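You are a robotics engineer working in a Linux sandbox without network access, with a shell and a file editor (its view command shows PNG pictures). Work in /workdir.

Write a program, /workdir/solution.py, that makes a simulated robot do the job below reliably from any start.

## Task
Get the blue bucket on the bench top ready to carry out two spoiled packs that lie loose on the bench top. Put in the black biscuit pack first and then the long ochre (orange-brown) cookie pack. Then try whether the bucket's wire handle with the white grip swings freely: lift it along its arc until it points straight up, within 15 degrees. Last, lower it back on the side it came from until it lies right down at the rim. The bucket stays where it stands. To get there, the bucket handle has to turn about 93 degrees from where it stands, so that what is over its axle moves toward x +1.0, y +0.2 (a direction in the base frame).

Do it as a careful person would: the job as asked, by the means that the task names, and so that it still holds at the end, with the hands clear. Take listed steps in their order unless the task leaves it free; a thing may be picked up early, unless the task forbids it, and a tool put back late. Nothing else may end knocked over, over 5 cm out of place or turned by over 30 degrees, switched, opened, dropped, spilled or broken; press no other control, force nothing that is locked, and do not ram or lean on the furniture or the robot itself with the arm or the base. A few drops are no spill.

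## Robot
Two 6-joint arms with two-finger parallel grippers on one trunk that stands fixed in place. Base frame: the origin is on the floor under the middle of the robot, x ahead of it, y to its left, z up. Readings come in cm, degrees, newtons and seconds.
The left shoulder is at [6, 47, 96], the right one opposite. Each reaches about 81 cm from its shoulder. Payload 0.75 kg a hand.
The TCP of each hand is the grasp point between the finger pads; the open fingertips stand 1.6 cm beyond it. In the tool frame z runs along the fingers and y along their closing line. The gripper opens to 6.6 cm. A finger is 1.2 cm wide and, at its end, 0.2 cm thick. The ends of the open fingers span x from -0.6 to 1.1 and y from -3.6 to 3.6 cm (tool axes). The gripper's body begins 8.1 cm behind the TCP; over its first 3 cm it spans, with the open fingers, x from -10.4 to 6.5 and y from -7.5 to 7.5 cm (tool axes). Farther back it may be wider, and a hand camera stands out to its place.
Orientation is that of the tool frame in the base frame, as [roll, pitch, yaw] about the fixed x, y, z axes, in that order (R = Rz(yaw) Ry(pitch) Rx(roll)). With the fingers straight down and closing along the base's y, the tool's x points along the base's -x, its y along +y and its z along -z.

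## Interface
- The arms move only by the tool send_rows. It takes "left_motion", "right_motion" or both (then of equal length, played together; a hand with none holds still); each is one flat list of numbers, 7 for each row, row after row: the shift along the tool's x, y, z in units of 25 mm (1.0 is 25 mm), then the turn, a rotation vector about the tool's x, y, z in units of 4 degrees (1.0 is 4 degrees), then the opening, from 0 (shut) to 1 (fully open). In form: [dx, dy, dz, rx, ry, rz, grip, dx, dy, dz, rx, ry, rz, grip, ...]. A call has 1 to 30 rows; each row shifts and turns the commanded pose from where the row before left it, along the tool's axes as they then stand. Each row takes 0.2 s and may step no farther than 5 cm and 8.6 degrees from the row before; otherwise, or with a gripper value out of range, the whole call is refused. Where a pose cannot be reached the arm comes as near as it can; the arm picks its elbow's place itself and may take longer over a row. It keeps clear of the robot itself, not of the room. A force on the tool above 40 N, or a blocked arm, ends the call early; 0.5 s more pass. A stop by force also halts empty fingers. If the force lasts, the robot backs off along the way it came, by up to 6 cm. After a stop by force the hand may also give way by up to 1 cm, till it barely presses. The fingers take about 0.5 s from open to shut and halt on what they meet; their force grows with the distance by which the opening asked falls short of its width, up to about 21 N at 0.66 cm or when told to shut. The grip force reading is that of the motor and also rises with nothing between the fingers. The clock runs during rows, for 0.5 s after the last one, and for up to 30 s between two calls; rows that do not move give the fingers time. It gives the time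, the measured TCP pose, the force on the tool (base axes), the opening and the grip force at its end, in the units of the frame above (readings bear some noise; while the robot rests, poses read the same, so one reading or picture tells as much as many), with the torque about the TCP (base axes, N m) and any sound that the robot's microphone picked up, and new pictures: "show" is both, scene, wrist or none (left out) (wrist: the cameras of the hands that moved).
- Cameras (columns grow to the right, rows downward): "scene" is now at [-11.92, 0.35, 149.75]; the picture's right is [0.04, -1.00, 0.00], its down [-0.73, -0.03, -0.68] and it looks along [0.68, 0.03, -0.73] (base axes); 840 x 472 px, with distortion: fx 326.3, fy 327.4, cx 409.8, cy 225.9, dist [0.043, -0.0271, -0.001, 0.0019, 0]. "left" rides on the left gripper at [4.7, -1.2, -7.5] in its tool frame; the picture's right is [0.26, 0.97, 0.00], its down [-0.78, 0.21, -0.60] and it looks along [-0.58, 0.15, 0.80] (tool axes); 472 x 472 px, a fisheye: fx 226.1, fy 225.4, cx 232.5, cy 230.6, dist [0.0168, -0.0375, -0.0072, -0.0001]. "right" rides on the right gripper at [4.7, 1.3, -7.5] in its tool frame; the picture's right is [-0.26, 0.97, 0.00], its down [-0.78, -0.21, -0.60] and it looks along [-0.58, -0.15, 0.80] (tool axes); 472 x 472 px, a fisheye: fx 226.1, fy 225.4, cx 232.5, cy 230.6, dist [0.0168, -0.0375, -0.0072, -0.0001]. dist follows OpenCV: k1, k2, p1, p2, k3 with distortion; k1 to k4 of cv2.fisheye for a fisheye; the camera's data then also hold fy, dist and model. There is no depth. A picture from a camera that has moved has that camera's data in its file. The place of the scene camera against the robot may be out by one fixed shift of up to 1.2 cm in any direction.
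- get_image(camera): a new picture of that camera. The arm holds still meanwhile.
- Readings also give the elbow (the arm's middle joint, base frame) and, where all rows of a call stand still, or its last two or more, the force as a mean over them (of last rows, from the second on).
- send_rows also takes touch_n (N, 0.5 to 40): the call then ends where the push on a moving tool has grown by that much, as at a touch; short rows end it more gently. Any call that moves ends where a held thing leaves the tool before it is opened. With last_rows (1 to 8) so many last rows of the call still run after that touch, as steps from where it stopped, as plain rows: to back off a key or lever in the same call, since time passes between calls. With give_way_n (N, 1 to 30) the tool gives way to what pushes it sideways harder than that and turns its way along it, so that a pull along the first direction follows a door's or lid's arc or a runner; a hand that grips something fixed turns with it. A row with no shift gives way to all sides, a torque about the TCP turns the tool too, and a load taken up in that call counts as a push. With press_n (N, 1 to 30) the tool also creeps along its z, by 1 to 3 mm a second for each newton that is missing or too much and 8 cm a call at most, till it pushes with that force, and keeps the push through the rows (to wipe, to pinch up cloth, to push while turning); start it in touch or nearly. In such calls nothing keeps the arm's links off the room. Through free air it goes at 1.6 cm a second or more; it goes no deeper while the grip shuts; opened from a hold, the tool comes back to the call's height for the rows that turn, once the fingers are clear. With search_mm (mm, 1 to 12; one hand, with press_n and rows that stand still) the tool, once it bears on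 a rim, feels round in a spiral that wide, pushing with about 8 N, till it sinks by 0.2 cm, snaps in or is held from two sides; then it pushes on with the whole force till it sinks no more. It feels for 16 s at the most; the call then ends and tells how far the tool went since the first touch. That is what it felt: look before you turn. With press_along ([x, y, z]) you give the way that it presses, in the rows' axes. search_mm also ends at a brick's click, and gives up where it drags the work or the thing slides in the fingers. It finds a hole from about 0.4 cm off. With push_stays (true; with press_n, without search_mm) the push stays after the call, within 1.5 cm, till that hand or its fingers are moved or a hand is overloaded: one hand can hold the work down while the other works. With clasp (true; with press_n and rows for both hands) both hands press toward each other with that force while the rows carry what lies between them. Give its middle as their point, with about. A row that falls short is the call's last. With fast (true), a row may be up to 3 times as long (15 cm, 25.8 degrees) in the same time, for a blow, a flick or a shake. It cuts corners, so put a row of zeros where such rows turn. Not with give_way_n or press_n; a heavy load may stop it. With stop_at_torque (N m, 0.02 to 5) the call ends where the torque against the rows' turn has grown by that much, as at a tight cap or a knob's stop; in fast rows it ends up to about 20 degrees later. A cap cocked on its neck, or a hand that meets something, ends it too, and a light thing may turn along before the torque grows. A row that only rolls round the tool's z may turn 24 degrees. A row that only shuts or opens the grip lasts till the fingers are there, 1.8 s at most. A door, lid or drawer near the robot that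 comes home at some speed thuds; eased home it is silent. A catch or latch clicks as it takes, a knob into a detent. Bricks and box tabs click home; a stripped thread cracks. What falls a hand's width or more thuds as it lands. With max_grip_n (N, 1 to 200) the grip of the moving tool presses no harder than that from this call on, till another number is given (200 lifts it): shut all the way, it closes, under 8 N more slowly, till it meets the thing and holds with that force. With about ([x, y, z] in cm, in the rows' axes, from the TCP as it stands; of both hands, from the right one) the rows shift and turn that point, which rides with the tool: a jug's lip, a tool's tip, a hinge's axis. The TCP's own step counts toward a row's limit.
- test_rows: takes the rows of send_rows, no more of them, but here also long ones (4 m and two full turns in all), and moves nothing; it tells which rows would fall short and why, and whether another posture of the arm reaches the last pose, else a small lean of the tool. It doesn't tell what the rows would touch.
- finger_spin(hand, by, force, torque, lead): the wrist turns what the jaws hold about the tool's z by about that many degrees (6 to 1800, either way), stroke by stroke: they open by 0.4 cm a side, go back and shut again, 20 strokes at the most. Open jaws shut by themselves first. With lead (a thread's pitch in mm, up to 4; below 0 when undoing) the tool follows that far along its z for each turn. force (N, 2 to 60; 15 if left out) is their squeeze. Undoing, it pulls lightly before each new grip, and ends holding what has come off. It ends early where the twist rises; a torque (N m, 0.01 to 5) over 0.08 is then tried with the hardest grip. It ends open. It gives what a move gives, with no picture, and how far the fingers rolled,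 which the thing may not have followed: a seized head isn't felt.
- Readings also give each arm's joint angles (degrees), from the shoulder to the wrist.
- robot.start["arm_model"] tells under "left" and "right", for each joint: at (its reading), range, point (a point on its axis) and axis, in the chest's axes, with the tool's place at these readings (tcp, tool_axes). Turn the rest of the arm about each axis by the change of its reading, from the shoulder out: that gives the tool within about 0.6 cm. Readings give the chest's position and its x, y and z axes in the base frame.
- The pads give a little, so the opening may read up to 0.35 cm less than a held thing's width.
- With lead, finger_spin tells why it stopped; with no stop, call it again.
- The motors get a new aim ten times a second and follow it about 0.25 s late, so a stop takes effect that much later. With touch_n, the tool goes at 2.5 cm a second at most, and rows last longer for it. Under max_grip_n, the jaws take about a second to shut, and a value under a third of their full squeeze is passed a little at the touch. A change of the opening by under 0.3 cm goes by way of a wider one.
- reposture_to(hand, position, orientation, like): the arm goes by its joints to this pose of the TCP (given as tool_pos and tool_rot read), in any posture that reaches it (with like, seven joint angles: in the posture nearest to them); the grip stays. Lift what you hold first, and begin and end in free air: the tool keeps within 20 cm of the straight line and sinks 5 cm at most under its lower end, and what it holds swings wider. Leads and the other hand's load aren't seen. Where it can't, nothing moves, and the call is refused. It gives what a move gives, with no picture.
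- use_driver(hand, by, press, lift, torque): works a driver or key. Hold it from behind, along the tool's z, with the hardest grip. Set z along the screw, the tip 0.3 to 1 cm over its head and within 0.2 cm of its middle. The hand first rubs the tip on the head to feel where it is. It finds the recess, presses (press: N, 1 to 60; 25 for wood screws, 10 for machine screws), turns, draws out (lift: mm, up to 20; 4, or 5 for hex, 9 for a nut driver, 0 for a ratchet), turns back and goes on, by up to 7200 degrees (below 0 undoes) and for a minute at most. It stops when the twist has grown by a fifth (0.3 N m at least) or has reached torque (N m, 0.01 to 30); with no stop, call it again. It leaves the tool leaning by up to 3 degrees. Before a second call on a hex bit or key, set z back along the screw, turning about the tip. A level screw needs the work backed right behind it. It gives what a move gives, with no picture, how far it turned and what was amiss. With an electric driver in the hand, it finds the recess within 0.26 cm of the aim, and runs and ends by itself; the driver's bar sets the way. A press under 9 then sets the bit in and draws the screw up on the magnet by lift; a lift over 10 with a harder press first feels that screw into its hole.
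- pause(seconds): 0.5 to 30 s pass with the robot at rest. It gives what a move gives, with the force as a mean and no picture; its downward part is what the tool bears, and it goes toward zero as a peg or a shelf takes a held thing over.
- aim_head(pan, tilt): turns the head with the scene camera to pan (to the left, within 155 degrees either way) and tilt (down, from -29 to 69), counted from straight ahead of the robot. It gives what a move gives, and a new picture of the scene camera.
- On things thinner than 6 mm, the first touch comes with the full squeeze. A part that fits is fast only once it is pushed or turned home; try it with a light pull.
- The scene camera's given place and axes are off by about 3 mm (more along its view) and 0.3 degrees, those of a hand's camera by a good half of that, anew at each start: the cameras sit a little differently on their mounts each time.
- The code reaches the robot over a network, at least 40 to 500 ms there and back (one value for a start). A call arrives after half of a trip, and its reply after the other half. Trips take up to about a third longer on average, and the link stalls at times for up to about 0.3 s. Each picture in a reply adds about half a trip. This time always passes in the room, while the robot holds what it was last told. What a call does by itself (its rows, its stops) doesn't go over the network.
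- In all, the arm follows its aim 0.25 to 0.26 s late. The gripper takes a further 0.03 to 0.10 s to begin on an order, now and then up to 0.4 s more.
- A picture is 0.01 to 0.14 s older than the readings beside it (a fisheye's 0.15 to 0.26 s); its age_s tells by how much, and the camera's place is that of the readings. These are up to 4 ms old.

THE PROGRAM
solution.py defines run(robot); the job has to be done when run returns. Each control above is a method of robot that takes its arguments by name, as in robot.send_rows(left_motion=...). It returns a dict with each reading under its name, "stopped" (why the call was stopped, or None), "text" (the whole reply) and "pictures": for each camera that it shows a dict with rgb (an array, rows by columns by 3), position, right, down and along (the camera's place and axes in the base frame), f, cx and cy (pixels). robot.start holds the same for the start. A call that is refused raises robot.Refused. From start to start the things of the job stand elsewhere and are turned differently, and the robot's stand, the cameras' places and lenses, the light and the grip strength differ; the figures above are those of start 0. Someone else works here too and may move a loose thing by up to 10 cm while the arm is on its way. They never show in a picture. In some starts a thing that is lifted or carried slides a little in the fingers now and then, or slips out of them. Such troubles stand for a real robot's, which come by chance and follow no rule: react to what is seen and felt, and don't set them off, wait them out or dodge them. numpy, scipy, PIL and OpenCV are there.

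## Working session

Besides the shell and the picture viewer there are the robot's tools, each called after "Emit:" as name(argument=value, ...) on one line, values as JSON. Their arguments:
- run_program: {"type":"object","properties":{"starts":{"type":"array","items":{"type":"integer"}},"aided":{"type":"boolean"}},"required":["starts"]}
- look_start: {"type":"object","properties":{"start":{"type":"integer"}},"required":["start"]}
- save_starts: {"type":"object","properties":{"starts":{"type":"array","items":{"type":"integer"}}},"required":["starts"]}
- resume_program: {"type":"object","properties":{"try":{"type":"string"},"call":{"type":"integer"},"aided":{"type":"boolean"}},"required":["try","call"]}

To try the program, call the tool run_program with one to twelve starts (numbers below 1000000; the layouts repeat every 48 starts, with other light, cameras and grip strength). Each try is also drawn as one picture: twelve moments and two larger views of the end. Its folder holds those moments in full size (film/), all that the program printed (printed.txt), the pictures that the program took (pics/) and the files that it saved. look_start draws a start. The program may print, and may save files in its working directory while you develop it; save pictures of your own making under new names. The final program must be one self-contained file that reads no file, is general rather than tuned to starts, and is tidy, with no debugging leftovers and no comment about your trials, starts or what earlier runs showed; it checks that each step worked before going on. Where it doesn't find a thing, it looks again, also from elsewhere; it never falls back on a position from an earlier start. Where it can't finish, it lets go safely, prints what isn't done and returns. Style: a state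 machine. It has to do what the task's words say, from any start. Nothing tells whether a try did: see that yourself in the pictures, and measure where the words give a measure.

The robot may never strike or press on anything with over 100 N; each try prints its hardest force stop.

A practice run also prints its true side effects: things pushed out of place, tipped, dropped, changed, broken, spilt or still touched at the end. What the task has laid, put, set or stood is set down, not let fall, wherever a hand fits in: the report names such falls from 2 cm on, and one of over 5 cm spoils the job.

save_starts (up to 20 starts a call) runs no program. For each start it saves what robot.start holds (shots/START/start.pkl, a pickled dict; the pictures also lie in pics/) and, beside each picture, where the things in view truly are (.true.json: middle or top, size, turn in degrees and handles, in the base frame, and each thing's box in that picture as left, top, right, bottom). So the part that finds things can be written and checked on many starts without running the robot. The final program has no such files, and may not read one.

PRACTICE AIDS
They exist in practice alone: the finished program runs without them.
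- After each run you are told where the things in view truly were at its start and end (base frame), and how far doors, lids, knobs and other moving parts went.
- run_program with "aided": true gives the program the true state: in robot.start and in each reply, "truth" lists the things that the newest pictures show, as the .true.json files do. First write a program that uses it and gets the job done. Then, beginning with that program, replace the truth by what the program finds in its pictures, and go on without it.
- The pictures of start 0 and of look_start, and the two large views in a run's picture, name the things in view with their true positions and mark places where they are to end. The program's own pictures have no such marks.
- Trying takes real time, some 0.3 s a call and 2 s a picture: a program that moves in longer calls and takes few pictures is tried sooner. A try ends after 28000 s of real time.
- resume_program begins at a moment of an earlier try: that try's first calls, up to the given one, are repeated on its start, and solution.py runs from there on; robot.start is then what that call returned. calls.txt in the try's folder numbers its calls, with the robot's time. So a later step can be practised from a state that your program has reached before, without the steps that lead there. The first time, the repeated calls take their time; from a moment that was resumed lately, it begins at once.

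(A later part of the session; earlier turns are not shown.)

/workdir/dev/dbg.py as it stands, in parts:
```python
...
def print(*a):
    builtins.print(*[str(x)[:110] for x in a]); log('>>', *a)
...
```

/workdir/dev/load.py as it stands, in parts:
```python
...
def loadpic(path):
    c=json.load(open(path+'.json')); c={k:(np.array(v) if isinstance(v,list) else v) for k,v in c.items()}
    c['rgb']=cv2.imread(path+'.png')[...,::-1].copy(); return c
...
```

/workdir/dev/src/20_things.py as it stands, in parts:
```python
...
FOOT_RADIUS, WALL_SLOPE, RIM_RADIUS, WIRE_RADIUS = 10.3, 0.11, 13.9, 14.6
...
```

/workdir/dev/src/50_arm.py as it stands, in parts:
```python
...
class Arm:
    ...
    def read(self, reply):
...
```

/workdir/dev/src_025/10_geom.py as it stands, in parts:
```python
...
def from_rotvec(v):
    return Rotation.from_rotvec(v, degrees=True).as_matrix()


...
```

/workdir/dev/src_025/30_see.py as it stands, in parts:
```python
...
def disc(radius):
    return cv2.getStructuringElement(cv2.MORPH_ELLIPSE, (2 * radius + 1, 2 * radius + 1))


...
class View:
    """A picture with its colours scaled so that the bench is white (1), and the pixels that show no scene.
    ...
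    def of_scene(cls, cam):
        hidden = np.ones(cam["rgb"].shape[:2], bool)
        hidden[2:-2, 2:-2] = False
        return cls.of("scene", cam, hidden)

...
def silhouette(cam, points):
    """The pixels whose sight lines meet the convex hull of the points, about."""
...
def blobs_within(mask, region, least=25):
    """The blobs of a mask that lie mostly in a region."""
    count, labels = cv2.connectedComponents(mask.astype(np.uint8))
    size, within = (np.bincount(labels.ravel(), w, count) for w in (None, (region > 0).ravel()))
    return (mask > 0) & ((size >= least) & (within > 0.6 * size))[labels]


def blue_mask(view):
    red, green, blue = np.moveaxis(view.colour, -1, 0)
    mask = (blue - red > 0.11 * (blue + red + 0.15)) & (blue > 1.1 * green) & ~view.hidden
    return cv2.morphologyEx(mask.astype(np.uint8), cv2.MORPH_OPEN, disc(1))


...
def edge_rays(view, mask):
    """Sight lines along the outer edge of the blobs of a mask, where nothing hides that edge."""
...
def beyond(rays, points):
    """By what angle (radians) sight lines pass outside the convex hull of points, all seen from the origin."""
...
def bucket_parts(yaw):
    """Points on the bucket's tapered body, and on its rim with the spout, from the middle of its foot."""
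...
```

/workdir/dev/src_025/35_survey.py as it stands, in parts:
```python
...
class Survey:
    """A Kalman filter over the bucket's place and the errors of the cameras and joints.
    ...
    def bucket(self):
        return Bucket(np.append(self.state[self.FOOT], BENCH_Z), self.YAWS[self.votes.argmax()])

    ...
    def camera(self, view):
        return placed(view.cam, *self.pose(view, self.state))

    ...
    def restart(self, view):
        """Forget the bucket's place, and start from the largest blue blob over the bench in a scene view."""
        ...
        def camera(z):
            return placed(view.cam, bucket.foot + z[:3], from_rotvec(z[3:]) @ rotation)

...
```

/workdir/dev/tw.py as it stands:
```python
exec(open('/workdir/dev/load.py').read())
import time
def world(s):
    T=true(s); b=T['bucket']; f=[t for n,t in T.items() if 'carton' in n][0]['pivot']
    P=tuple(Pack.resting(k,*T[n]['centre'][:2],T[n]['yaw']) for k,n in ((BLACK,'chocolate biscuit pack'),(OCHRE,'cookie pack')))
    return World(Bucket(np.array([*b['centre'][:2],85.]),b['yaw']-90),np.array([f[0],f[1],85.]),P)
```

```bash
cd /workdir && cat dev/src/10_geom.py; cat dev/t35.py; cat dev/lg.py; ls runs
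```

```text
# ---------------------------------------------------------------- geometry

def unit(v):
    v = np.asarray(v, float)
    return v / np.linalg.norm(v, axis=-1, keepdims=True)


def wrap(angle, period=360.0):
    return (angle + period / 2) % period - period / 2


def heading(angle):
    """Level unit vectors with these compass angles."""
    a = np.radians(angle)
    return np.stack([np.cos(a), np.sin(a), np.zeros_like(a)], -1)


def bearing(v):
    return np.degrees(np.arctan2(v[..., 1], v[..., 0]))


def turn(axis, angle):
    """Rotation matrices about a coordinate axis (0, 1 or 2)."""
    a = np.radians(np.asarray(angle, float))
    i, j = (axis + 1) % 3, (axis + 2) % 3
    m = np.zeros(a.shape + (3, 3))
    m[..., axis, axis] = 1
    m[..., i, i] = m[..., j, j] = np.cos(a)
    m[..., j, i] = np.sin(a)
    m[..., i, j] = -np.sin(a)
    return m


def from_rotvec(v):
    return Rotation.from_rotvec(v, degrees=True).as_matrix()


def to_rotvec(m):
    return Rotation.from_matrix(m).as_rotvec(degrees=True)


def inverse(m):
    return np.swapaxes(m, -1, -2)


def apply(m, v):
    return (m @ np.asarray(v, float)[..., None])[..., 0]


def carried(points, origin, axes):
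    """Points of a body, for each of its poses."""
    return points @ inverse(axes) + origin[..., None, :]


def between(a, b, count):
    """Evenly spaced vectors from a to b."""
    share = np.linspace(0, 1, count)[:, None]
    return a[..., None, :] * (1 - share) + b[..., None, :] * share


def box_edges(low, high, step=2.0):
    """Points along the edges of a box."""
    ticks = [np.linspace(a, b, int(np.ceil((b - a) / step)) + 1) for a, b in zip(low, high)]
    grid = np.stack(np.meshgrid(*ticks), -1).reshape(-1, 3)
    return grid[(np.isclose(grid, low) | np.isclose(grid, high)).sum(1) >= 2]


def box_distance(p, low, high):
    """Signed distance of points from a box."""
    d = [np.maximum(a - p[..., i], p[..., i] - b) for i, (a, b) in enumerate(zip(low, high))]
    deepest = np.maximum(np.maximum(d[0], d[1]), d[2])
    return np.where(deepest < 0, deepest, np.sqrt(sum(np.maximum(c, 0) ** 2 for c in d)))


# ---------------------------------------------------------------- the arms' kinematics and shape

SHOULDER = {"left": np.array([6.0, 47.0, 96.0]), "right": np.array([6.0, -47.0, 96.0])}
UPPER_ARM = np.array([5.955, 0.0, 30.0])
FOREARM, HAND_LENGTH, WRIST_REACH, FULL_OPENING = 30.0, 20.0, 60.5, 6.6
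# Waist, shoulder, elbow, forearm roll, wrist pitch, wrist roll: kept off the stops and the singular postures.
JOINT_LOW = np.array([-150.0, -70.0, 24.5, -168.0, 12.0, -168.0])
JOINT_HIGH = np.array([150.0, 66.0, 160.0, 168.0, 121.0, 168.0])
HOME = np.array([0.0, -19.2, 90.7, 0.0, 108.5, 0.0])

FOREARM_SHAPE = box_edges((-1.7, -1.7, 2), (1.7, 1.7, 20))
WRIST_MOTOR_SHAPE = np.vstack([box_edges((-1.9, -2.5, -5), (1.9, 2.5, 1.3)),
                               box_edges((-1.9, -2.5, -10), (1.9, 4.0, -5))])
WRIST_SHAPE = box_edges((-2.2, -2.8, -1.2), (2.0, 2.8, 7))
PALM_SHAPE = np.vstack([box_edges((-2.2, -7.3, -10.2), (2.6, 7.3, -7.2), 2.5),
                        box_edges((-10.4, -2.2, -13), (-6, 2.2, -8.6), 2.3),
                        box_edges((3.7, -2.3, -9.3), (6.3, 2.3, -7.2), 2.7),
                        box_edges((-2.2, -2.2, -14), (2.6, 2.2, -11), 3)])
# One finger, with y counted from its tip's inner face.
FINGER_SHAPE = np.array([(x, y, z) for z, xs, ys in ((1.6, (-0.1, 0.9), (0.1,)),
                                                    (0.0, (-0.7, 1.3), (0.1, 0.9)),
                                                    (-2.0, (-1.5, 2.1), (0.3, 1.9)),
                                                    (-4.0, (-2.1, 2.9), (0.5, 2.8)),
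                                                    (-6.0, (-2.3, 3.2), (0.7, 3.1))) for x in xs for y in ys])


def link_poses(side, q):
    """Origin and axes of the forearm, the wrist motor, the wrist and the tool, for joint angles q."""
    q = np.asarray(q, float)
    waist = turn(2, q[..., 0])
    elbow = SHOULDER[side] + waist @ turn(1, q[..., 1]) @ UPPER_ARM
    forearm = waist @ turn(1, q[..., 1] + q[..., 2])
    wrist = elbow + FOREARM * forearm[..., 2]
    rolled = forearm @ turn(2, q[..., 3])
    pitched = rolled @ turn(1, q[..., 4])
    tool = pitched @ turn(2, q[..., 5])
    return (elbow, forearm), (wrist, rolled), (wrist, pitched), (wrist + HAND_LENGTH * tool[..., 2], tool)


def tool_pose(side, q):
    return link_poses(side, q)[-1]


def joints_for(side, pos, axes):
    """Joint angles for tool poses, elbow up; NaN where the wrist is out of reach."""
    v = pos - HAND_LENGTH * axes[..., 2] - SHOULDER[side]
    d, upper = np.linalg.norm(v, axis=-1), np.linalg.norm(UPPER_ARM)
    offset = np.degrees(np.arctan2(UPPER_ARM[0], UPPER_ARM[2]))
    with np.errstate(invalid="ignore"):
        at_shoulder = np.degrees(np.arccos((upper ** 2 + d ** 2 - FOREARM ** 2) / (2 * upper * d)))
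        at_wrist = np.degrees(np.arccos((FOREARM ** 2 + d ** 2 - upper ** 2) / (2 * FOREARM * d)))
    waist = bearing(v)
    shoulder = np.degrees(np.arccos(v[..., 2] / d)) - at_shoulder - offset
    elbow = at_shoulder + at_wrist + offset
    m = inverse(turn(2, waist) @ turn(1, shoulder + elbow)) @ axes
    roll = np.degrees(np.arctan2(m[..., 1, 2], m[..., 0, 2]))
    pitch = np.degrees(np.arccos(np.clip(m[..., 2, 2], -1, 1)))
    twist = np.degrees(np.arctan2(m[..., 2, 1], -m[..., 2, 0]))
    return np.stack([waist, shoulder, elbow, roll, pitch, twist], -1)


def loads(side, q):
    """How hard the hand's weight bears on the shoulder and on the elbow, with 1 for a level arm."""
    (elbow, _), _, _, (pos, axes) = link_poses(side, q)
    palm, out = pos - 10 * axes[..., 2], heading(q[..., 0])
    return ((palm - SHOULDER[side]) * out).sum(-1) / 60, ((palm - elbow) * out).sum(-1) / 40


def joint_errors(side, q, errors):
    """How far the joints truly stand from their readings: six offsets, and the sag of the shoulder and the elbow."""
    sag = np.zeros(np.shape(q))
    sag[..., 1:3] = errors[6:] * np.stack(loads(side, q), -1)
    return errors[:6] + sag


def command_lead(side, q, sense):
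    """How far a command has to lie beyond a posture to get the soft joints there, against friction and weight."""
    lead = np.zeros(np.shape(q)) + sense * [0.15, 0.4, 0.43, 0.11, 0.32, 0.15] + [0, 0.8, -0.05, 0, -0.15, 0]
    lead[..., 1] += (sense[1] - 2.65) * loads(side, q)[0]
    return lead


def friction_force(side, q):
    """The force (N) that friction alone makes the arm read while shoulder and elbow turn in opposite senses."""
    lever = FOREARM / 100 * np.sin(np.radians(q[..., 2] - 11.2) / 2)
    return (2.58 + 2.0 * loads(side, q)[0]) * lever / (lever ** 2 + 0.06 ** 2)


def overstrain(side, path):
    """By how much friction may bring the force reading too near the robot's limit along each series of postures."""
    steps = np.diff(path, axis=-2)
    opposed = steps[..., 2] * np.sign(steps[..., 1]) < 0.08 * np.abs(steps[..., 1])
    return np.nan_to_num(opposed * np.maximum(friction_force(side, path[..., 1:, :]) - 33.5, 0)).max(-1)


def joint_slack(q):
    """How far postures are inside the joint limits (negative outside of them)."""
    return np.nan_to_num(np.minimum(q - JOINT_LOW, JOINT_HIGH - q).min(-1), nan=-99.0)


def followable(q):
    """Whether the arm can pass through each series of postures (the last axis but one) without a jump."""
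    return (joint_slack(q).min(-1) >= 0) & (np.nan_to_num(np.abs(np.diff(q, axis=-2))).max((-1, -2)) < 60)


def finger_points(opening):
    finger = FINGER_SHAPE + [0, opening / 2, 0]
    return np.vstack([finger, finger * [1, -1, 1]])


def arm_points(side, q):
    """Points on the outline of the arm from the elbow to the palm."""
    shapes = FOREARM_SHAPE, WRIST_MOTOR_SHAPE, WRIST_SHAPE, PALM_SHAPE
    return np.concatenate([carried(s, *pose) for s, pose in zip(shapes, link_poses(side, q))], -2)


# ---------------------------------------------------------------- cameras

def camera_axes(cam):
    return np.array([cam["right"], cam["down"], cam["along"]])


def placed(cam, position, rotation):
    """The camera at another place, and turned."""
    return dict(cam, position=position, **{key: rotation @ cam[key] for key in ("right", "down", "along")})


def project(cam, points):
    """The pixels of points."""
    p = (np.asarray(points, float) - cam["position"]) @ camera_axes(cam).T
    x, y, z, k = p[..., 0], p[..., 1], p[..., 2], cam["dist"]
    if cam["model"] == "fisheye":
        r = np.hypot(x, y) + 1e-9
        t = np.arctan2(r, z)
        t2 = np.minimum(t, 1.2) ** 2
        s = t * (1 + t2 * (k[0] + t2 * (k[1] + t2 * (k[2] + t2 * k[3])))) / r
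        u, v = x * s, y * s
    else:
        x, y = x / np.maximum(z, 1.0), y / np.maximum(z, 1.0)
        r2 = np.minimum(x * x + y * y, 2.5)
        s = 1 + r2 * (k[0] + r2 * (k[1] + r2 * k[4]))
        u = x * s + 2 * k[2] * x * y + k[3] * (r2 + 2 * x * x)
        v = y * s + 2 * k[3] * x * y + k[2] * (r2 + 2 * y * y)
    return np.stack([cam["f"] * u + cam["cx"], cam["fy"] * v + cam["cy"]], -1)


def sight_lines(cam, pixels):
    """Unit directions along which these pixels look."""
    pixels = np.asarray(pixels, float)
    u, v, k = (pixels[..., 0] - cam["cx"]) / cam["f"], (pixels[..., 1] - cam["cy"]) / cam["fy"], cam["dist"]
    if cam["model"] == "fisheye":
        t = r = np.hypot(u, v) + 1e-9
        for _ in range(8):
            t2 = np.minimum(t, 1.2) ** 2
            t = r / (1 + t2 * (k[0] + t2 * (k[1] + t2 * (k[2] + t2 * k[3]))))
        d = np.stack([u / r * np.sin(t), v / r * np.sin(t), np.cos(t)], -1)
    else:
        x, y = u, v
        for _ in range(8):
            r2 = np.minimum(x * x + y * y, 2.5)
            s = 1 + r2 * (k[0] + r2 * (k[1] + r2 * k[4]))
            x, y = ((u - 2 * k[2] * x * y - k[3] * (r2 + 2 * x * x)) / s,
                    (v - 2 * k[3] * x * y - k[2] * (r2 + 2 * y * y)) / s)
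        d = unit(np.stack([x, y, np.ones_like(x)], -1))
    return d @ camera_axes(cam)


def on_level(cam, pixels, z):
    """Where the sight lines of pixels meet the level plane at height z."""
    d = sight_lines(cam, pixels)
    return cam["position"] + d * ((z - cam["position"][2]) / np.minimum(d[..., 2:], -1e-3))
exec(open('/workdir/dev/tw.py').read())
for s in (1,30,3):
    fs=sorted(glob.glob(f'runs/024_start{s}/pics/*_scene.json')); V=[View.of_scene(loadpic(f[:-5])) for f in fs[1:39]]
    S=Survey(); S.restart(V[0]); t=time.time()
    print(s,*['%d:%.1f'%(i,bucket_tilt(v,S.camera(v),S.bucket)) for i,v in enumerate(V) if i>5],time.time()-t)
# lg.py runprefix [-a] : condensed logs
import sys,glob,re
for d in sorted(glob.glob(f'/workdir/runs/{sys.argv[1]}*')):
    print('==',d.split('/')[-1]); line=''
    for l in open(d+'/log.txt'):
        l=re.sub(r'np\.\w+\((.*?)\)|array\((.*?)\)',lambda m:m.group(1) or m.group(2),l.strip()); l=re.sub(r'\s+',' ',l).replace('np.','').replace('[ ','[')
        if '-a' not in sys.argv:
            if re.match(r'survey_bench|calibrate|locate|reach|grasp|put_in|set_down|recover|pinch t|pass_rim|raise_h|lower_h|check_h|>> The|check_bucket',l) or 'TRUE held scene' in l: continue
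            l=re.sub(r' t\d+ cpu\d+ . \[.*?\] w [\d.]+','',l); l=l.replace('Hold(offset=','(').replace(' slope=','').replace(' camera_down=','').replace('True','T').replace('False_','F').replace('False','F')
            l=re.sub(r'(shut \S+ \S+) \[.*',r'\1',l); l=re.sub(r'release at \[.*?\]','rel',l); l=re.sub(r", Bucket\(.*",'',l); l=re.sub(r" \('bucket', [\d.]+\)|, None",'',l); l=l.replace('Scoop(offset=','S(').replace("'",'')
        if len(line)+len(l)>230 or re.match('choose|plan_swing|>>',l): print(line); line=''
        line+=l[:200]+' | '
    print(line)
003_start0
004_start2
005_start13
006_start11
007_start11
008_start11
009_start24
010_start20
011_start20
012_start20
013_start11
013_start20
013_start5
014_start0
014_start1
015_start0
015_start1
015_start14
015_start4
016_start1
016_start13
016_start3
016_start34
017_start0
017_start1
017_start14
018_start29
018_start6
019_start29
019_start6
020_start26
020_start6
021_start29
021_start6
022_start19
022_start24
022_start6
023_start1
023_start19
023_start8
024_start1
024_start3
024_start30
025_start30
025_start34
025_start4
025_start8
026_start19
027_start19
028_start19
029_start26
030_start26
031_start26
032_start10
032_start13
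032_start16
032_start22
032_start26
032_start30
```

```bash
cd /workdir && python3 dev/lg.py 032_start13 -a | tail -n 32 | cut -c1-420; echo; python3 dev/lg.py 032_start22 -a | tail -n 8 | cut -c1-420; cat dev/tw.py; ls runs/032_start13/pics | grep scene.json | tr '\n' ' '
```

```text
>> Trouble in raise_handle: the wire was lost on the way up | recover t435 cpu0 r [50. -23.4 113.9] w 0.0 | leave_wire t452 cpu0 r [47.3 -28.3 110.1] w 1.69 | view rejected scene | 
plan_swing t474 cpu3 r [50.5 -28.9 108.6] w 1.69 ('right', -1, [-60., -60., 3., 4.], Bucket(foot=[52.58, -8.91, 85. ], yaw=336.0)) | shut 0.32 33.0 [51.69 -23.95 109.23] | pinch_at 0 True bite 0.36 out -0.13 | 
pinch t486 cpu1 r [51.7 -23.9 109.2] w 0.32 | stage 2 tilt 1.1 err [0.09 -0.12 -0.3 ] w 0.32 bite 0.36 | stage 3 tilt 1.8 err [0.03 -0.06 -0.49] w 0.33 bite 0.36 | shut 0.32 33.1 [51.61 -24.2 109.33] | 
pinch_at 0 True bite 0.21 out -0.03 | stage 2 tilt 1.1 err [0.04 -0.17 -0.32] w 0.32 bite 0.21 | stage 3 tilt 1.1 err [0.04 -0.08 -0.31] w 0.32 bite 0.21 | stage 4 tilt 2.1 err [-0.01 0.06 -0.35] w 0.33 bite 0.21 | 
shut 0.33 32.7 [51.58 -24.44 109.21] | pinch_at 0 True bite 0.06 out 0.06 | stage 2 tilt 1.0 err [-0.03 -0.09 -0.37] w 0.33 bite 0.06 | stage 3 tilt 1.3 err [0.05 0. -0.25] w 0.33 bite 0.06 | 
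stage 4 tilt 1.4 err [0.01 0.08 0.04] w 0.33 bite 0.06 | stage 5 tilt 1.9 err [0.03 0.03 0.05] w 0.33 bite 0.06 | shut 0.33 32.9 [51.57 -24.39 109.63] | pinch_at 0 True bite -0.09 out -0.15 | 
stage 3 tilt 1.2 err [0.07 -0.06 -0.23] w 0.33 bite -0.09 | stage 4 tilt 1.6 err [0.01 0.11 0.11] w 0.33 bite -0.09 | stage 5 tilt 1.8 err [0.06 -0.04 0.08] w 0.33 bite -0.09 | shut 0.32 32.9 [51.7 -24.72 109.17] | 
pinch_at 0 True bite -0.24 out 0.05 | stage 2 tilt 1.2 err [0.05 -0.24 -0.33] w 0.31 bite -0.24 | stage 3 tilt 1.3 err [0.04 -0.03 -0.09] w 0.31 bite -0.24 | stage 4 tilt 1.4 err [0.09 -0.04 0.14] w 0.32 bite -0.24 | 
stage 5 tilt 2.0 err [-0.02 0.06 0.09] w 0.32 bite -0.24 | shut 0.31 33.2 [51.71 -24.96 109.13] | pinch_at 0 True bite -0.39 out 0.14 | stage 2 tilt 1.0 err [0.05 -0.17 -0.28] w 0.31 bite -0.39 | 
STOP [22. 2. 124. 162. 46. 97.] stopped in row 4 (right hand): the held thing left the tool; the commanded pose is now the | pass_rim t660 cpu7 r [51.5 -24.7 111.4] w 0.0 | 
>> Trouble in pass_rim: the right arm was stopped in row 4 (right hand): the held thing left the tool; the commanded pose is now the measured one | recover t661 cpu0 r [51.5 -24.7 111.4] w 0.0 | 
leave_wire t666 cpu0 r [45.5 -28.5 110.8] w 1.65 | 
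plan_swing t689 cpu3 r [49.6 -28.7 109.1] w 1.65 ('right', -1, [-60., -57., 3., 1.], Bucket(foot=[52.64, -8.91, 85. ], yaw=333.0)) | shut 0.33 33.2 [51.79 -24.19 109.18] | pinch_at 0 True bite 0.36 out 0.04 | 
pinch t706 cpu1 r [51.8 -24.2 109.2] w 0.33 | stage 2 tilt 1.5 err [-0.02 -0.08 -0.05] w 0.33 bite 0.36 | stage 3 tilt 1.7 err [-0.04 0.08 0.08] w 0.33 bite 0.36 | shut 0.33 33.4 [51.73 -24.37 109.26] | 
pinch_at 0 True bite 0.21 out 0.07 | stage 1 tilt 1.0 err [-0.15 0.08 0.28] w 0.33 bite 0.21 | stage 2 tilt 1.9 err [0.01 -0.01 0.21] w 0.33 bite 0.21 | shut 0.31 32.9 [51.66 -24.51 109.23] | pinch_at 0 True bite 0.06 out 0.05 | 
stage 2 tilt 1.8 err [-0.1 0.03 0.03] w 0.31 bite 0.06 | shut 0.0 25.3 [51.81 -24.62 109.27] | pinch_at 0 False bite -0.09 out 0.02 | pass_rim t782 cpu2 r [51.8 -24.6 109.3] w 0.0 | 
>> Trouble in pass_rim: the fingertips can't take the wire past the rim | recover t783 cpu0 r [51.8 -24.6 109.3] w 0.0 | leave_wire t787 cpu0 r [45.9 -28.7 110.1] w 1.71 | 
plan_swing t803 cpu2 r [51.5 -28.4 113.5] w 1.71 ('right', 1, [-58., -38., -40., -26.], Bucket(foot=[52.54, -8.86, 85. ], yaw=333.0)) | shut 0.45 33.2 [54.24 -24.29 110.09] | pinch_at 0 True bite 0.36 out -0.14 | 
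pinch t815 cpu1 r [54.2 -24.3 110.1] w 0.45 | stage 1 tilt 1.1 err [-0.3 -0.1 0.54] w 0.44 bite 0.36 | stage 2 tilt 1.7 err [-0.02 -0.13 0.27] w 0.44 bite 0.36 | stage 3 tilt 1.8 err [0.01 -0.01 -0.17] w 0.45 bite 0.36 | 
shut 0.52 3.3 [54.34 -24.51 110.09] | pinch_at 0 True bite 0.21 out -0.02 | stage 1 tilt 1.3 err [-0.28 -0.1 0.58] w 0.51 bite 0.21 | stage 2 tilt 1.9 err [-0.04 -0.12 0.16] w 0.51 bite 0.21 | shut 0.44 33.1 [54.42 -24.69 110.27] | 
pinch_at 0 True bite 0.06 out 0.05 | stage 1 tilt 1.0 err [-0.24 -0.12 0.55] w 0.44 bite 0.06 | stage 2 tilt 1.6 err [-0.15 -0.14 0.34] w 0.44 bite 0.06 | stage 3 tilt 1.3 err [0.08 -0.1 0.14] w 0.44 bite 0.06 | 
stage 4 tilt 1.3 err [0.01 -0.1 -0.04] w 0.43 bite 0.06 | stage 5 tilt 1.3 err [-0.04 0.1 0.05] w 0.43 bite 0.06 | pass_rim t884 cpu3 r [52.7 -24.1 114.8] w 0.85 | shut 0.0 25.8 [47.12 -21.3 117.12] | 
raise_handle t902 cpu0 r [47.1 -21.3 117.1] w 0.0 | 
>> Trouble in raise_handle: the wire was lost on the way up | recover t903 cpu0 r [47.1 -21.3 117.1] w 0.0 | leave_wire t923 cpu0 r [48.1 -28.4 116.2] w 1.69 | 
plan_swing t941 cpu3 r [50.5 -28.6 109.3] w 1.69 ('right', -1, [-60., -61., 3., 2.], Bucket(foot=[52.5 , -8.81, 85. ], yaw=337.0)) | shut 0.32 33.3 [52.82 -24.02 109.14] | pinch_at 0 True bite 0.36 out -0.00 | 
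pinch t953 cpu1 r [52.8 -24. 109.1] w 0.32 | stage 1 tilt 1.1 err [-0.19 -0.09 -0.08] w 0.32 bite 0.36 | stage 2 tilt 1.6 err [-0.11 0.04 0.08] w 0.32 bite 0.36 | stage 3 tilt 1.5 err [-0.03 0.06 0.21] w 0.32 bite 0.36 | 
stage 4 tilt 1.6 err [-0.03 -0.05 -0.07] w 0.32 bite 0.36 | stage 5 tilt 1.4 err [0. -0.02 -0.02] w 0.32 bite 0.36 | pass_rim t971 cpu2 r [51.9 -23.7 112.8] w 1.04 | shut 0.33 33.2 [47.69 -21.31 115.4 ] | 
>> The handle swings up freely. | raise_handle t987 cpu0 r [47.7 -21.3 115.4] w 0.85 | shut 0.34 33.0 [51.88 -23.59 112.69] | pinch_at 5 True bite 0.36 out -0.10 | stage 4 tilt 1.2 err [-0.32 0.01 0.39] w 0.33 bite 0.36 | 
stage 3 tilt 1.2 err [-0.07 -0.04 0.29] w 0.33 bite 0.36 | stage 2 tilt 1.9 err [-0. -0.03 0.19] w 0.33 bite 0.36 | shut 0.0 22.7 [51.86 -23.98 112.99] | pinch_at 5 False bite 0.21 out 0.20 | 
lower_handle t1046 cpu1 r [51.9 -24. 113. ] w 0.0 | 
>> Trouble in lower_handle: the fingertips can't take the wire past the rim | recover t1047 cpu0 r [51.9 -24. 113. ] w 0.0 | leave_wire t1051 cpu0 r [46.4 -28.2 111.6] w 1.71 | check_handle t1059 cpu0 r [30. -47. 115.9] w 1.71 | 
>> The handle lies at the rim again. All is done. | 

check_bucket t289 cpu0 l [54.8 7.8 116.8] w 6.6 ([60.35, 4.9 ], -88) | 
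plan_swing t312 cpu5 l [37. 14.4 108.4] w 1.8 ('left', 1, [38., 33., 1., 18.], Bucket(foot=[56.19, 6.64, 85. ], yaw=112.0)) | shut 0.32 28.5 [42.13 12.91 108.97] | pinch_at 0 True bite 0.36 out -0.13 | 
pinch t323 cpu1 l [42.1 12.9 109. ] w 0.32 | stage 1 tilt 1.2 err [-0.15 0.05 -0.01] w 0.32 bite 0.36 | stage 2 tilt 1.1 err [-0.16 0.08 -0.03] w 0.32 bite 0.36 | stage 3 tilt 1.8 err [-0.03 -0.07 0.12] w 0.32 bite 0.36 | 
shut 0.32 28.2 [41.91 13.16 108.99] | pinch_at 0 True bite 0.21 out 0.04 | stage 1 tilt 1.1 err [-0.15 0.13 0.1 ] w 0.32 bite 0.21 | stage 3 tilt 1.7 err [-0.12 -0.09 -0.03] w 0.32 bite 0.21 | 
stage 4 tilt 1.2 err [0.04 0. 0.01] w 0.32 bite 0.21 | stage 5 tilt 1.1 err [0.05 0.04 -0. ] w 0.32 bite 0.21 | pass_rim t357 cpu3 l [42.2 12.5 113.5] w 1.0 | shut 0.36 27.6 [46.12 3.36 120.61] | 
>> The handle swings up freely. | raise_handle t375 cpu0 l [46.1 3.4 120.6] w 1.02 | shut 0.0 21.8 [42. 12.45 113.28] | pinch_at 5 False bite 0.21 out 0.10 | lower_handle t393 cpu0 l [42. 12.4 113.3] w 0.0 | 
>> Trouble in lower_handle: the wire slipped off over the rim | recover t394 cpu0 l [42. 12.5 113.3] w 0.0 | leave_wire t398 cpu0 l [34.7 12.1 113.9] w 1.73 | check_handle t402 cpu0 l [30. 47.2 115.7] w 1.73 | 
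>> The handle lies at the rim again. All is done. | 
exec(open('/workdir/dev/load.py').read())
import time
def world(s):
    T=true(s); b=T['bucket']; f=[t for n,t in T.items() if 'carton' in n][0]['pivot']
    P=tuple(Pack.resting(k,*T[n]['centre'][:2],T[n]['yaw']) for k,n in ((BLACK,'chocolate biscuit pack'),(OCHRE,'cookie pack')))
    return World(Bucket(np.array([*b['centre'][:2],85.]),b['yaw']-90),np.array([f[0],f[1],85.]),P)
000_scene.json 001_scene.json 043_scene.json 088_scene.json 160_scene.json 164_scene.json 174_scene.json 176_scene.json 178_scene.json 180_scene.json 182_scene.json 209_scene.json 213_scene.json 223_scene.json 225_scene.json 227_scene.json 243_scene.json 245_scene.json 247_scene.json 249_scene.json 262_scene.json 264_scene.json 266_scene.json 268_scene.json 270_scene.json 288_scene.json 290_scene.json 292_scene.json 294_scene.json 296_scene.json 315_scene.json 317_scene.json 319_scene.json 321_scene.json 323_scene.json 337_scene.json 339_scene.json 346_scene.json 350_scene.json 365_scene.json 367_scene.json 369_scene.json 388_scene.json 390_scene.json 403_scene.json 405_scene.json 424_scene.json 427_scene.json 437_scene.json 439_scene.json 441_scene.json 452_scene.json 454_scene.json 468_scene.json 470_scene.json 472_scene.json 474_scene.json 476_scene.json 505_scene.json 509_scene.json 519_scene.json 521_scene.json 523_scene.json 525_scene.json 527_scene.json 560_scene.json 562_scene.json 564_scene.json 587_scene.json 
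```

```bash
cd /workdir && cat > dev/t45.py <<'EOF'
exec(open('/workdir/dev/tw.py').read())
run=sys.argv[1]
def tilt4(view, cam, bucket):
    def misses(guess, scale):
        rotation = from_rotvec([*guess[2:], 0])
        foot = bucket.foot + [*guess[:2], FOOT_RADIUS * np.hypot(*rotation[2, :2])] - cam["position"]
        r = np.minimum(*(beyond(rays, foot + part @ rotation.T) for part in parts)) * cam["f"] / scale
        return np.concatenate([np.sign(r) * np.sqrt(np.log1p(r * r)), guess * [1, 1, 0.4, 0.4]])
    parts, found = bucket_parts(bucket.yaw), np.zeros(4)
    region = cv2.dilate(silhouette(cam, bucket.foot + np.vstack(parts)), disc(20))
    rays = edge_rays(view, blobs_within(blue_mask(view), region))
    for scale in (5.0, 2.0, 0.8) if len(rays) > 50 else ():
        found = least_squares(misses, found, args=(scale,), max_nfev=20).x
    return found, len(rays)
fs=sorted(glob.glob(f'runs/{run}/pics/*_scene.json'))
ids=[int(f.split('/')[-1][:3]) for f in fs]
S=None
for k,(i,f) in enumerate(zip(ids,fs)):
    if i<int(sys.argv[2]) or i>int(sys.argv[3]): continue
    v=View.of_scene(loadpic(f[:-5]))
    if S is None: S=Survey(); S.restart(v); print(S.bucket)
    r,n=tilt4(v,S.camera(v),S.bucket)
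    rim=r[:2]+np.radians([r[3],-r[2]])*26
    print(i,n,'foot',r[:2].round(2),'rot',r[2:].round(1),'rim shift',rim.round(2))
EOF
export OMP_NUM_THREADS=1; python3 dev/t45.py 032_start13 160 340; python3 dev/t45.py 032_start13 505 600; ls runs/032_start22/pics | grep scene.json | tr '\n' ' '
```

```text
Bucket(foot=array([53.96, -9.44, 85.  ]), yaw=np.float64(341.0))
160 138 foot [0.07 0.19] rot [ 0.5 -0.7] rim shift [-0.25 -0.06]
164 138 foot [0.08 0.15] rot [ 0.5 -0.7] rim shift [-0.23 -0.06]
174 138 foot [0.09 0.13] rot [ 0.4 -0.8] rim shift [-0.26 -0.06]
176 138 foot [0.14 0.1 ] rot [ 0.3 -1.3] rim shift [-0.48 -0.03]
178 138 foot [0.08 0.19] rot [ 0.7 -0.7] rim shift [-0.23 -0.11]
180 138 foot [0.15 0.09] rot [ 0.3 -0.8] rim shift [-0.24 -0.04]
182 138 foot [0.16 0.06] rot [-0.6 -1. ] rim shift [-0.28  0.31]
209 140 foot [-1.56  1.24] rot [ 0.6 -0.8] rim shift [-1.92  0.98]
213 140 foot [-1.56  1.23] rot [ 0.6 -0.8] rim shift [-1.93  0.97]
223 140 foot [-1.49  1.06] rot [ 0.5 -0.6] rim shift [-1.76  0.84]
225 141 foot [-1.42  0.96] rot [ 0.4 -1. ] rim shift [-1.87  0.78]
227 141 foot [-1.29  0.85] rot [-0.1 -1.8] rim shift [-2.09  0.88]
243 140 foot [-1.57  1.05] rot [ 0.6 -0.5] rim shift [-1.8   0.79]
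245 141 foot [-1.55  0.9 ] rot [ 0.5 -1. ] rim shift [-2.01  0.69]
247 141 foot [-1.51  0.9 ] rot [ 0.3 -1.1] rim shift [-2.    0.75]
249 140 foot [-1.32  0.61] rot [-0.6 -2. ] rim shift [-2.22  0.88]
262 140 foot [-1.57  0.98] rot [ 0.4 -0.7] rim shift [-1.89  0.79]
264 140 foot [-1.59  0.99] rot [ 0.6 -0.8] rim shift [-1.96  0.74]
266 141 foot [-1.44  0.92] rot [ 0.1 -1.2] rim shift [-2.    0.86]
268 141 foot [-1.42  0.62] rot [-0.9 -1.1] rim shift [-1.9  1. ]
270 142 foot [-1.48  0.25] rot [-1.6 -1. ] rim shift [-1.95  0.98]
288 140 foot [-1.69  0.94] rot [ 0.5 -0.7] rim shift [-1.99  0.7 ]
290 141 foot [-1.66  0.83] rot [ 0.5 -0.8] rim shift [-2.03  0.6 ]
292 140 foot [-1.51  0.71] rot [-0.1 -1.2] rim shift [-2.04  0.74]
294 141 foot [-1.52  0.46] rot [-1.  -1.2] rim shift [-2.05  0.9 ]
296 142 foot [-1.56  0.1 ] rot [-1.6 -0.8] rim shift [-1.92  0.81]
315 140 foot [-1.8   0.88] rot [ 0.6 -0.7] rim shift [-2.11  0.63]
317 140 foot [-1.73  0.69] rot [ 0.5 -1.1] rim shift [-2.22  0.46]
319 141 foot [-1.6   0.61] rot [-0.2 -1.3] rim shift [-2.19  0.7 ]
321 140 foot [-1.54  0.29] rot [-0.9 -1. ] rim shift [-2.01  0.72]
323 141 foot [-1.64  0.16] rot [-1.5 -1.2] rim shift [-2.18  0.86]
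337 140 foot [-1.81  0.77] rot [ 0.6 -0.8] rim shift [-2.16  0.51]
339 141 foot [-1.65  0.7 ] rot [ 0. -1.] rim shift [-2.12  0.68]
Bucket(foot=array([52.02, -8.54, 85.  ]), yaw=np.float64(336.0))
505 141 foot [0.08 0.24] rot [ 0.6 -0.6] rim shift [-0.21 -0.03]
509 141 foot [0.07 0.25] rot [ 0.7 -0.7] rim shift [-0.24 -0.04]
519 142 foot [-0.04  0.13] rot [ 0.6 -0.5] rim shift [-0.25 -0.15]
521 141 foot [0.15 0.01] rot [-0.  -1.2] rim shift [-0.39  0.02]
523 141 foot [ 0.19 -0.06] rot [-0.1 -1.1] rim shift [-0.31 -0.02]
525 141 foot [ 0.1  -0.09] rot [ 0.1 -1.2] rim shift [-0.43 -0.12]
527 141 foot [ 0.17 -0.1 ] rot [-0.2 -1. ] rim shift [-0.3  -0.03]
560 141 foot [-0.6   0.47] rot [ 0.6 -0.6] rim shift [-0.86  0.19]
562 142 foot [-0.47  0.41] rot [ 0.5 -0.6] rim shift [-0.74  0.17]
564 142 foot [-0.48  0.45] rot [ 0.6 -1.4] rim shift [-1.11  0.16]
587 142 foot [-0.8   0.58] rot [ 0.6 -0.6] rim shift [-1.06  0.31]
000_scene.json 001_scene.json 042_scene.json 092_scene.json 135_scene.json 138_scene.json 148_scene.json 150_scene.json 152_scene.json 162_scene.json 164_scene.json 166_scene.json 168_scene.json 170_scene.json 201_scene.json 
```

```bash
cd /workdir && python3 - <<'EOF'
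from PIL import Image, ImageDraw
ids=[209,213,223,227,249,270,296,323]
W=Image.new('RGB',(4*450,2*480))
for k,i in enumerate(ids):
    im=Image.open(f'runs/032_start13/pics/{i:03d}_scene.png').convert('RGB').crop((385,110,565,302)).resize((450,480),Image.LANCZOS)
    ImageDraw.Draw(im).text((5,5),str(i),fill=(255,0,0))
    W.paste(im,(k%4*450,k//4*480))
W.save('dev/z.png')
EOF
```

```text
(no output)
```

View /workdir/dev/z.png

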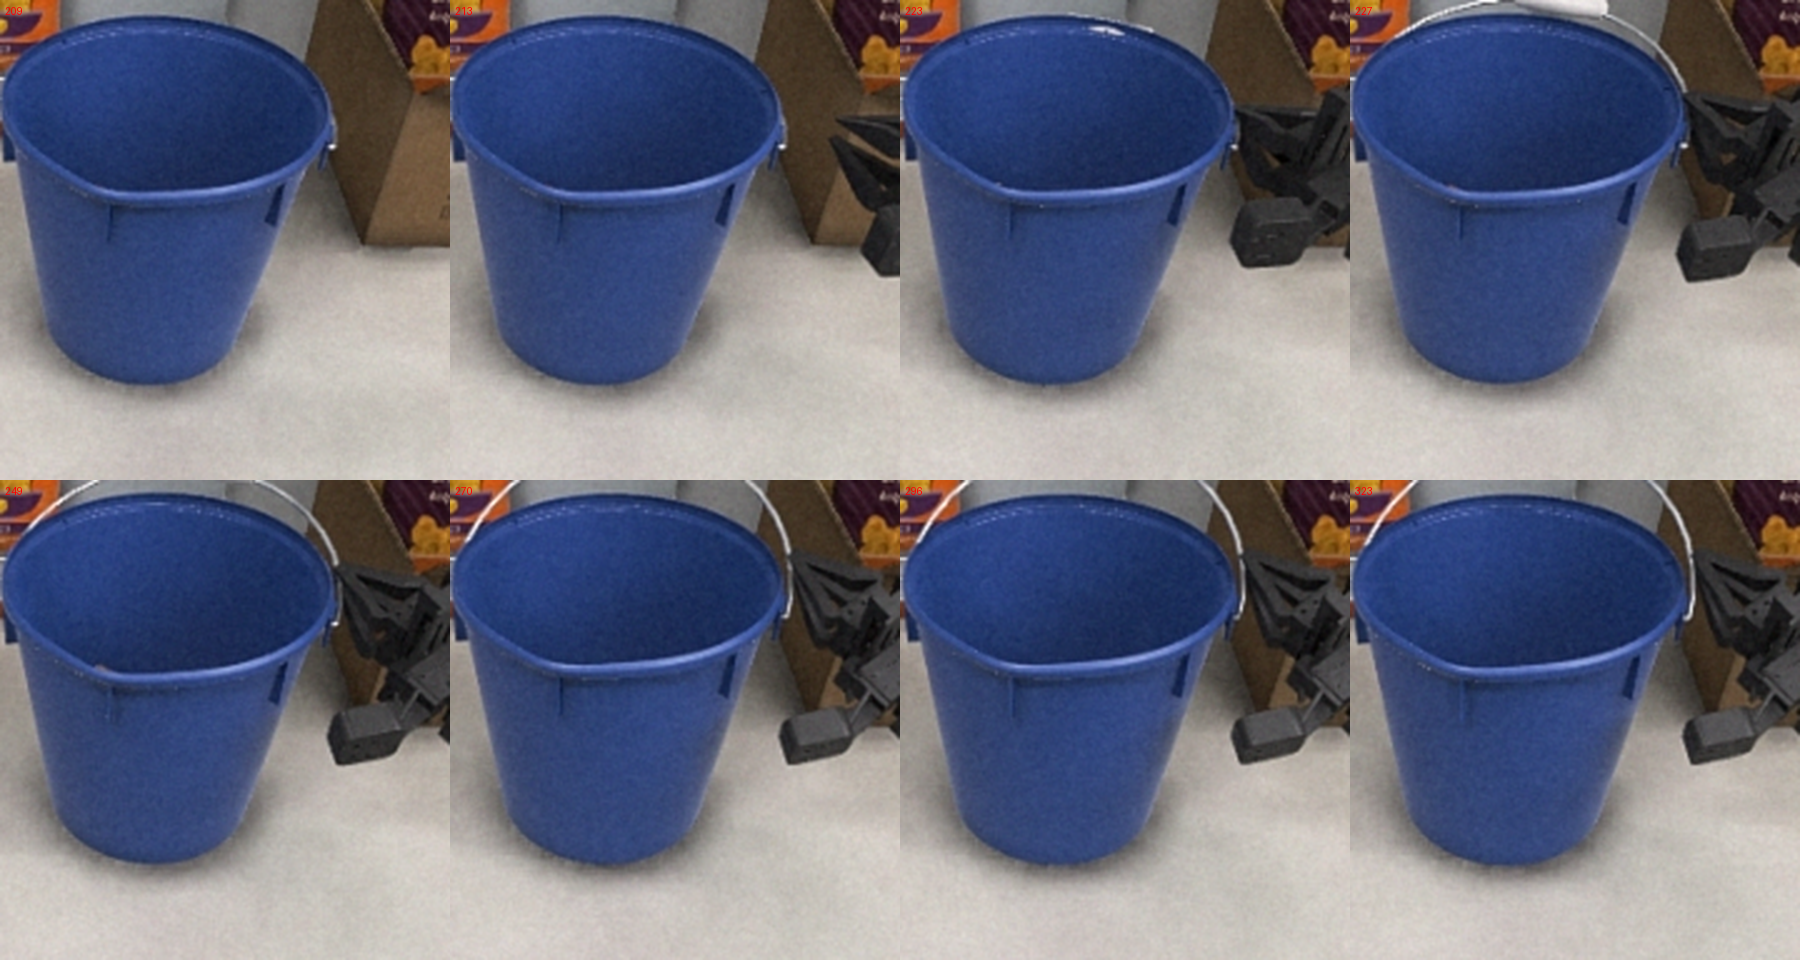

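```bash
cd /workdir && cat dev/t18.py; export OMP_NUM_THREADS=1; (python3 dev/t18.py $(seq 0 17) > /tmp/a.txt &  python3 dev/t18.py $(seq 18 35) > /tmp/b.txt; wait); cat /tmp/a.txt /tmp/b.txt | cut -c1-220
```

```text
exec(open('/workdir/dev/tw.py').read())
for s in map(int,sys.argv[1:]):
    W=replace(world(s),packs=()); t=time.time(); S=plan_swings(W)
    if S: ap,arc=S[0].postures(W.bucket)
    print(s,wrap(W.bucket.yaw),len(S),*([S[0].side[0],S[0].flip,S[0].shape.round().astype(int),'room',S[0].room(W.bucket).round(2),'el',int(min(ap[:,2].min(),arc[:,2].min())),'os',overstrain(S[0].side,arc).round(1),'gap',S[0].gap(W,np.vstack([ap,arc])).round(1)] if S else []),flush=True)
0 -171.0 4 l 1 [-28   2   1   6] room 14.14 el 28 os 0.0 gap 3.1
1 85.0 4 l 1 [32 25  3 12] room 14.14 el 44 os 0.0 gap 4.2
2 76.0 4 l -1 [27 11  2 11] room 14.14 el 40 os 0.0 gap 4.3
3 175.0 4 r -1 [27 11  3 11] room 14.14 el 40 os 0.0 gap 4.3
4 91.0 4 r -1 [46 40  1  1] room 14.15 el 47 os 0.0 gap 4.1
5 -179.0 4 l 1 [-28   5   1   7] room 14.14 el 33 os 0.0 gap 3.0
6 69.0 3 l -1 [29 15  2  8] room 14.14 el 42 os 0.0 gap 4.4
7 72.0 4 l -1 [31 17  2 14] room 14.14 el 43 os 0.0 gap 4.4
8 99.0 4 l 1 [34 33  2  9] room 14.14 el 46 os 0.0 gap 4.4
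9 77.0 4 l 1 [35 31  2 10] room 14.14 el 52 os 0.0 gap 4.2
10 107.0 4 r -1 [35 27  3  4] room 14.14 el 40 os 0.0 gap 3.1
11 89.0 4 l 1 [34 33  2  8] room 14.14 el 51 os 0.0 gap 4.3
12 22.0 2 l -1 [33 20 -4 -4] room 14.16 el 44 os 0.0 gap 3.5
13 -17.0 2 r -1 [-70 -64   0   9] room 14.14 el 104 os 0.0 gap 1.3
14 -6.0 4 l -1 [41 36 -4 -5] room 14.16 el 43 os 0.0 gap 3.0
15 24.0 2 l 1 [41 37 -5 -4] room 14.16 el 71 os 0.0 gap 3.0
16 -104.0 4 l 1 [-40 -35  -2  -3] room 14.17 el 46 os 0.0 gap 4.2
17 95.0 4 l 1 [33 31  2  8] room 14.14 el 45 os 0.0 gap 4.2
18 -92.0 4 l 1 [-41 -35  -2  -2] room 14.17 el 42 os 0.0 gap 4.0
19 87.0 4 l 1 [31 26  3 10] room 14.13 el 56 os 0.0 gap 4.3
20 178.0 4 r -1 [31  4  6 13] room 14.12 el 28 os 0.0 gap 3.4
21 -27.0 0
22 111.0 4 l 1 [37 35  1 17] room 14.14 el 45 os 0.0 gap 4.3
23 -81.0 4 r -1 [-34 -33   2   9] room 14.14 el 51 os 0.0 gap 4.3
24 26.0 2 l -1 [33 23 -2 -2] room 14.17 el 44 os 0.0 gap 4.1
25 -180.0 4 r -1 [29  4  4 13] room 14.13 el 27 os 0.0 gap 3.2
26 -76.0 4 r -1 [-36 -33   2   9] room 14.14 el 65 os 0.0 gap 3.8
27 -88.0 4 r -1 [-33 -32   2   8] room 14.14 el 54 os 0.0 gap 4.2
28 80.0 4 l -1 [27 -8  1  7] room 14.14 el 45 os 0.0 gap 3.0
29 22.0 2 l 1 [39 34 -4 -5] room 14.16 el 70 os 0.0 gap 3.0
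30 6.0 2 l 1 [45 41 -8 -8] room 14.14 el 73 os 0.0 gap 3.0
31 10.0 2 l 1 [48 43 -7 -7] room 14.14 el 73 os 0.0 gap 3.0
32 25.0 3 l -1 [30 11 -4 -4] room 14.16 el 63 os 0.0 gap 3.0
33 177.0 4 r -1 [28 -3  1  9] room 14.14 el 27 os 0.0 gap 3.0
34 -3.0 2 l -1 [60 52  3  4] room 14.14 el 54 os 0.0 gap 3.0
35 78.0 4 l 1 [34 31  2  9] room 14.14 el 53 os 0.0 gap 4.2
```

```bash
cd /workdir && grep -n "" runs/032_start13/calls.txt | sed -n 156,212p | cut -c1-130
```

```text
156:156 422.6 s send_rows
157:157 424.2 s send_rows
158:158 425.7 s send_rows
159:159 427.2 s send_rows
160:160 428.7 s send_rows
161:161 430.3 s send_rows
162:162 432.0 s send_rows
163:163 433.2 s pause
164:164 434.6 s pause
165:165 435.9 s send_rows
166:166 437.1 s send_rows
167:167 438.6 s send_rows
168:168 440.2 s send_rows
169:169 441.7 s send_rows
170:170 443.3 s send_rows
171:171 444.8 s send_rows
172:172 446.4 s send_rows
173:173 448.0 s send_rows
174:174 450.5 s send_rows
175:175 452.4 s send_rows
176:176 459.3 s send_rows
177:177 460.5 s aim_head
178:178 468.6 s send_rows
179:179 473.0 s send_rows
180:180 474.1 s send_rows
181:181 475.4 s aim_head
182:182 477.1 s pause
183:183 477.3 s get_image
184:184 479.5 s send_rows
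185:185 480.9 s send_rows
186:186 482.2 s send_rows
187:187 483.5 s send_rows
188:188 484.8 s send_rows
189:189 486.1 s pause
190:190 487.6 s send_rows
191:191 488.9 s aim_head
192:192 490.7 s send_rows
193:193 492.0 s aim_head
194:194 493.9 s send_rows
195:195 495.2 s aim_head
196:196 496.9 s send_rows
197:197 498.6 s send_rows
198:198 500.1 s send_rows
199:199 501.7 s send_rows
200:200 502.8 s send_rows
201:201 503.9 s send_rows
202:202 505.0 s send_rows
203:203 506.6 s send_rows
204:204 507.9 s send_rows
205:205 509.1 s send_rows
206:206 510.3 s send_rows
207:207 511.4 s send_rows
208:208 512.8 s send_rows
209:209 514.0 s pause
210:210 515.6 s send_rows
211:211 516.8 s aim_head
212:212 518.7 s send_rows
```

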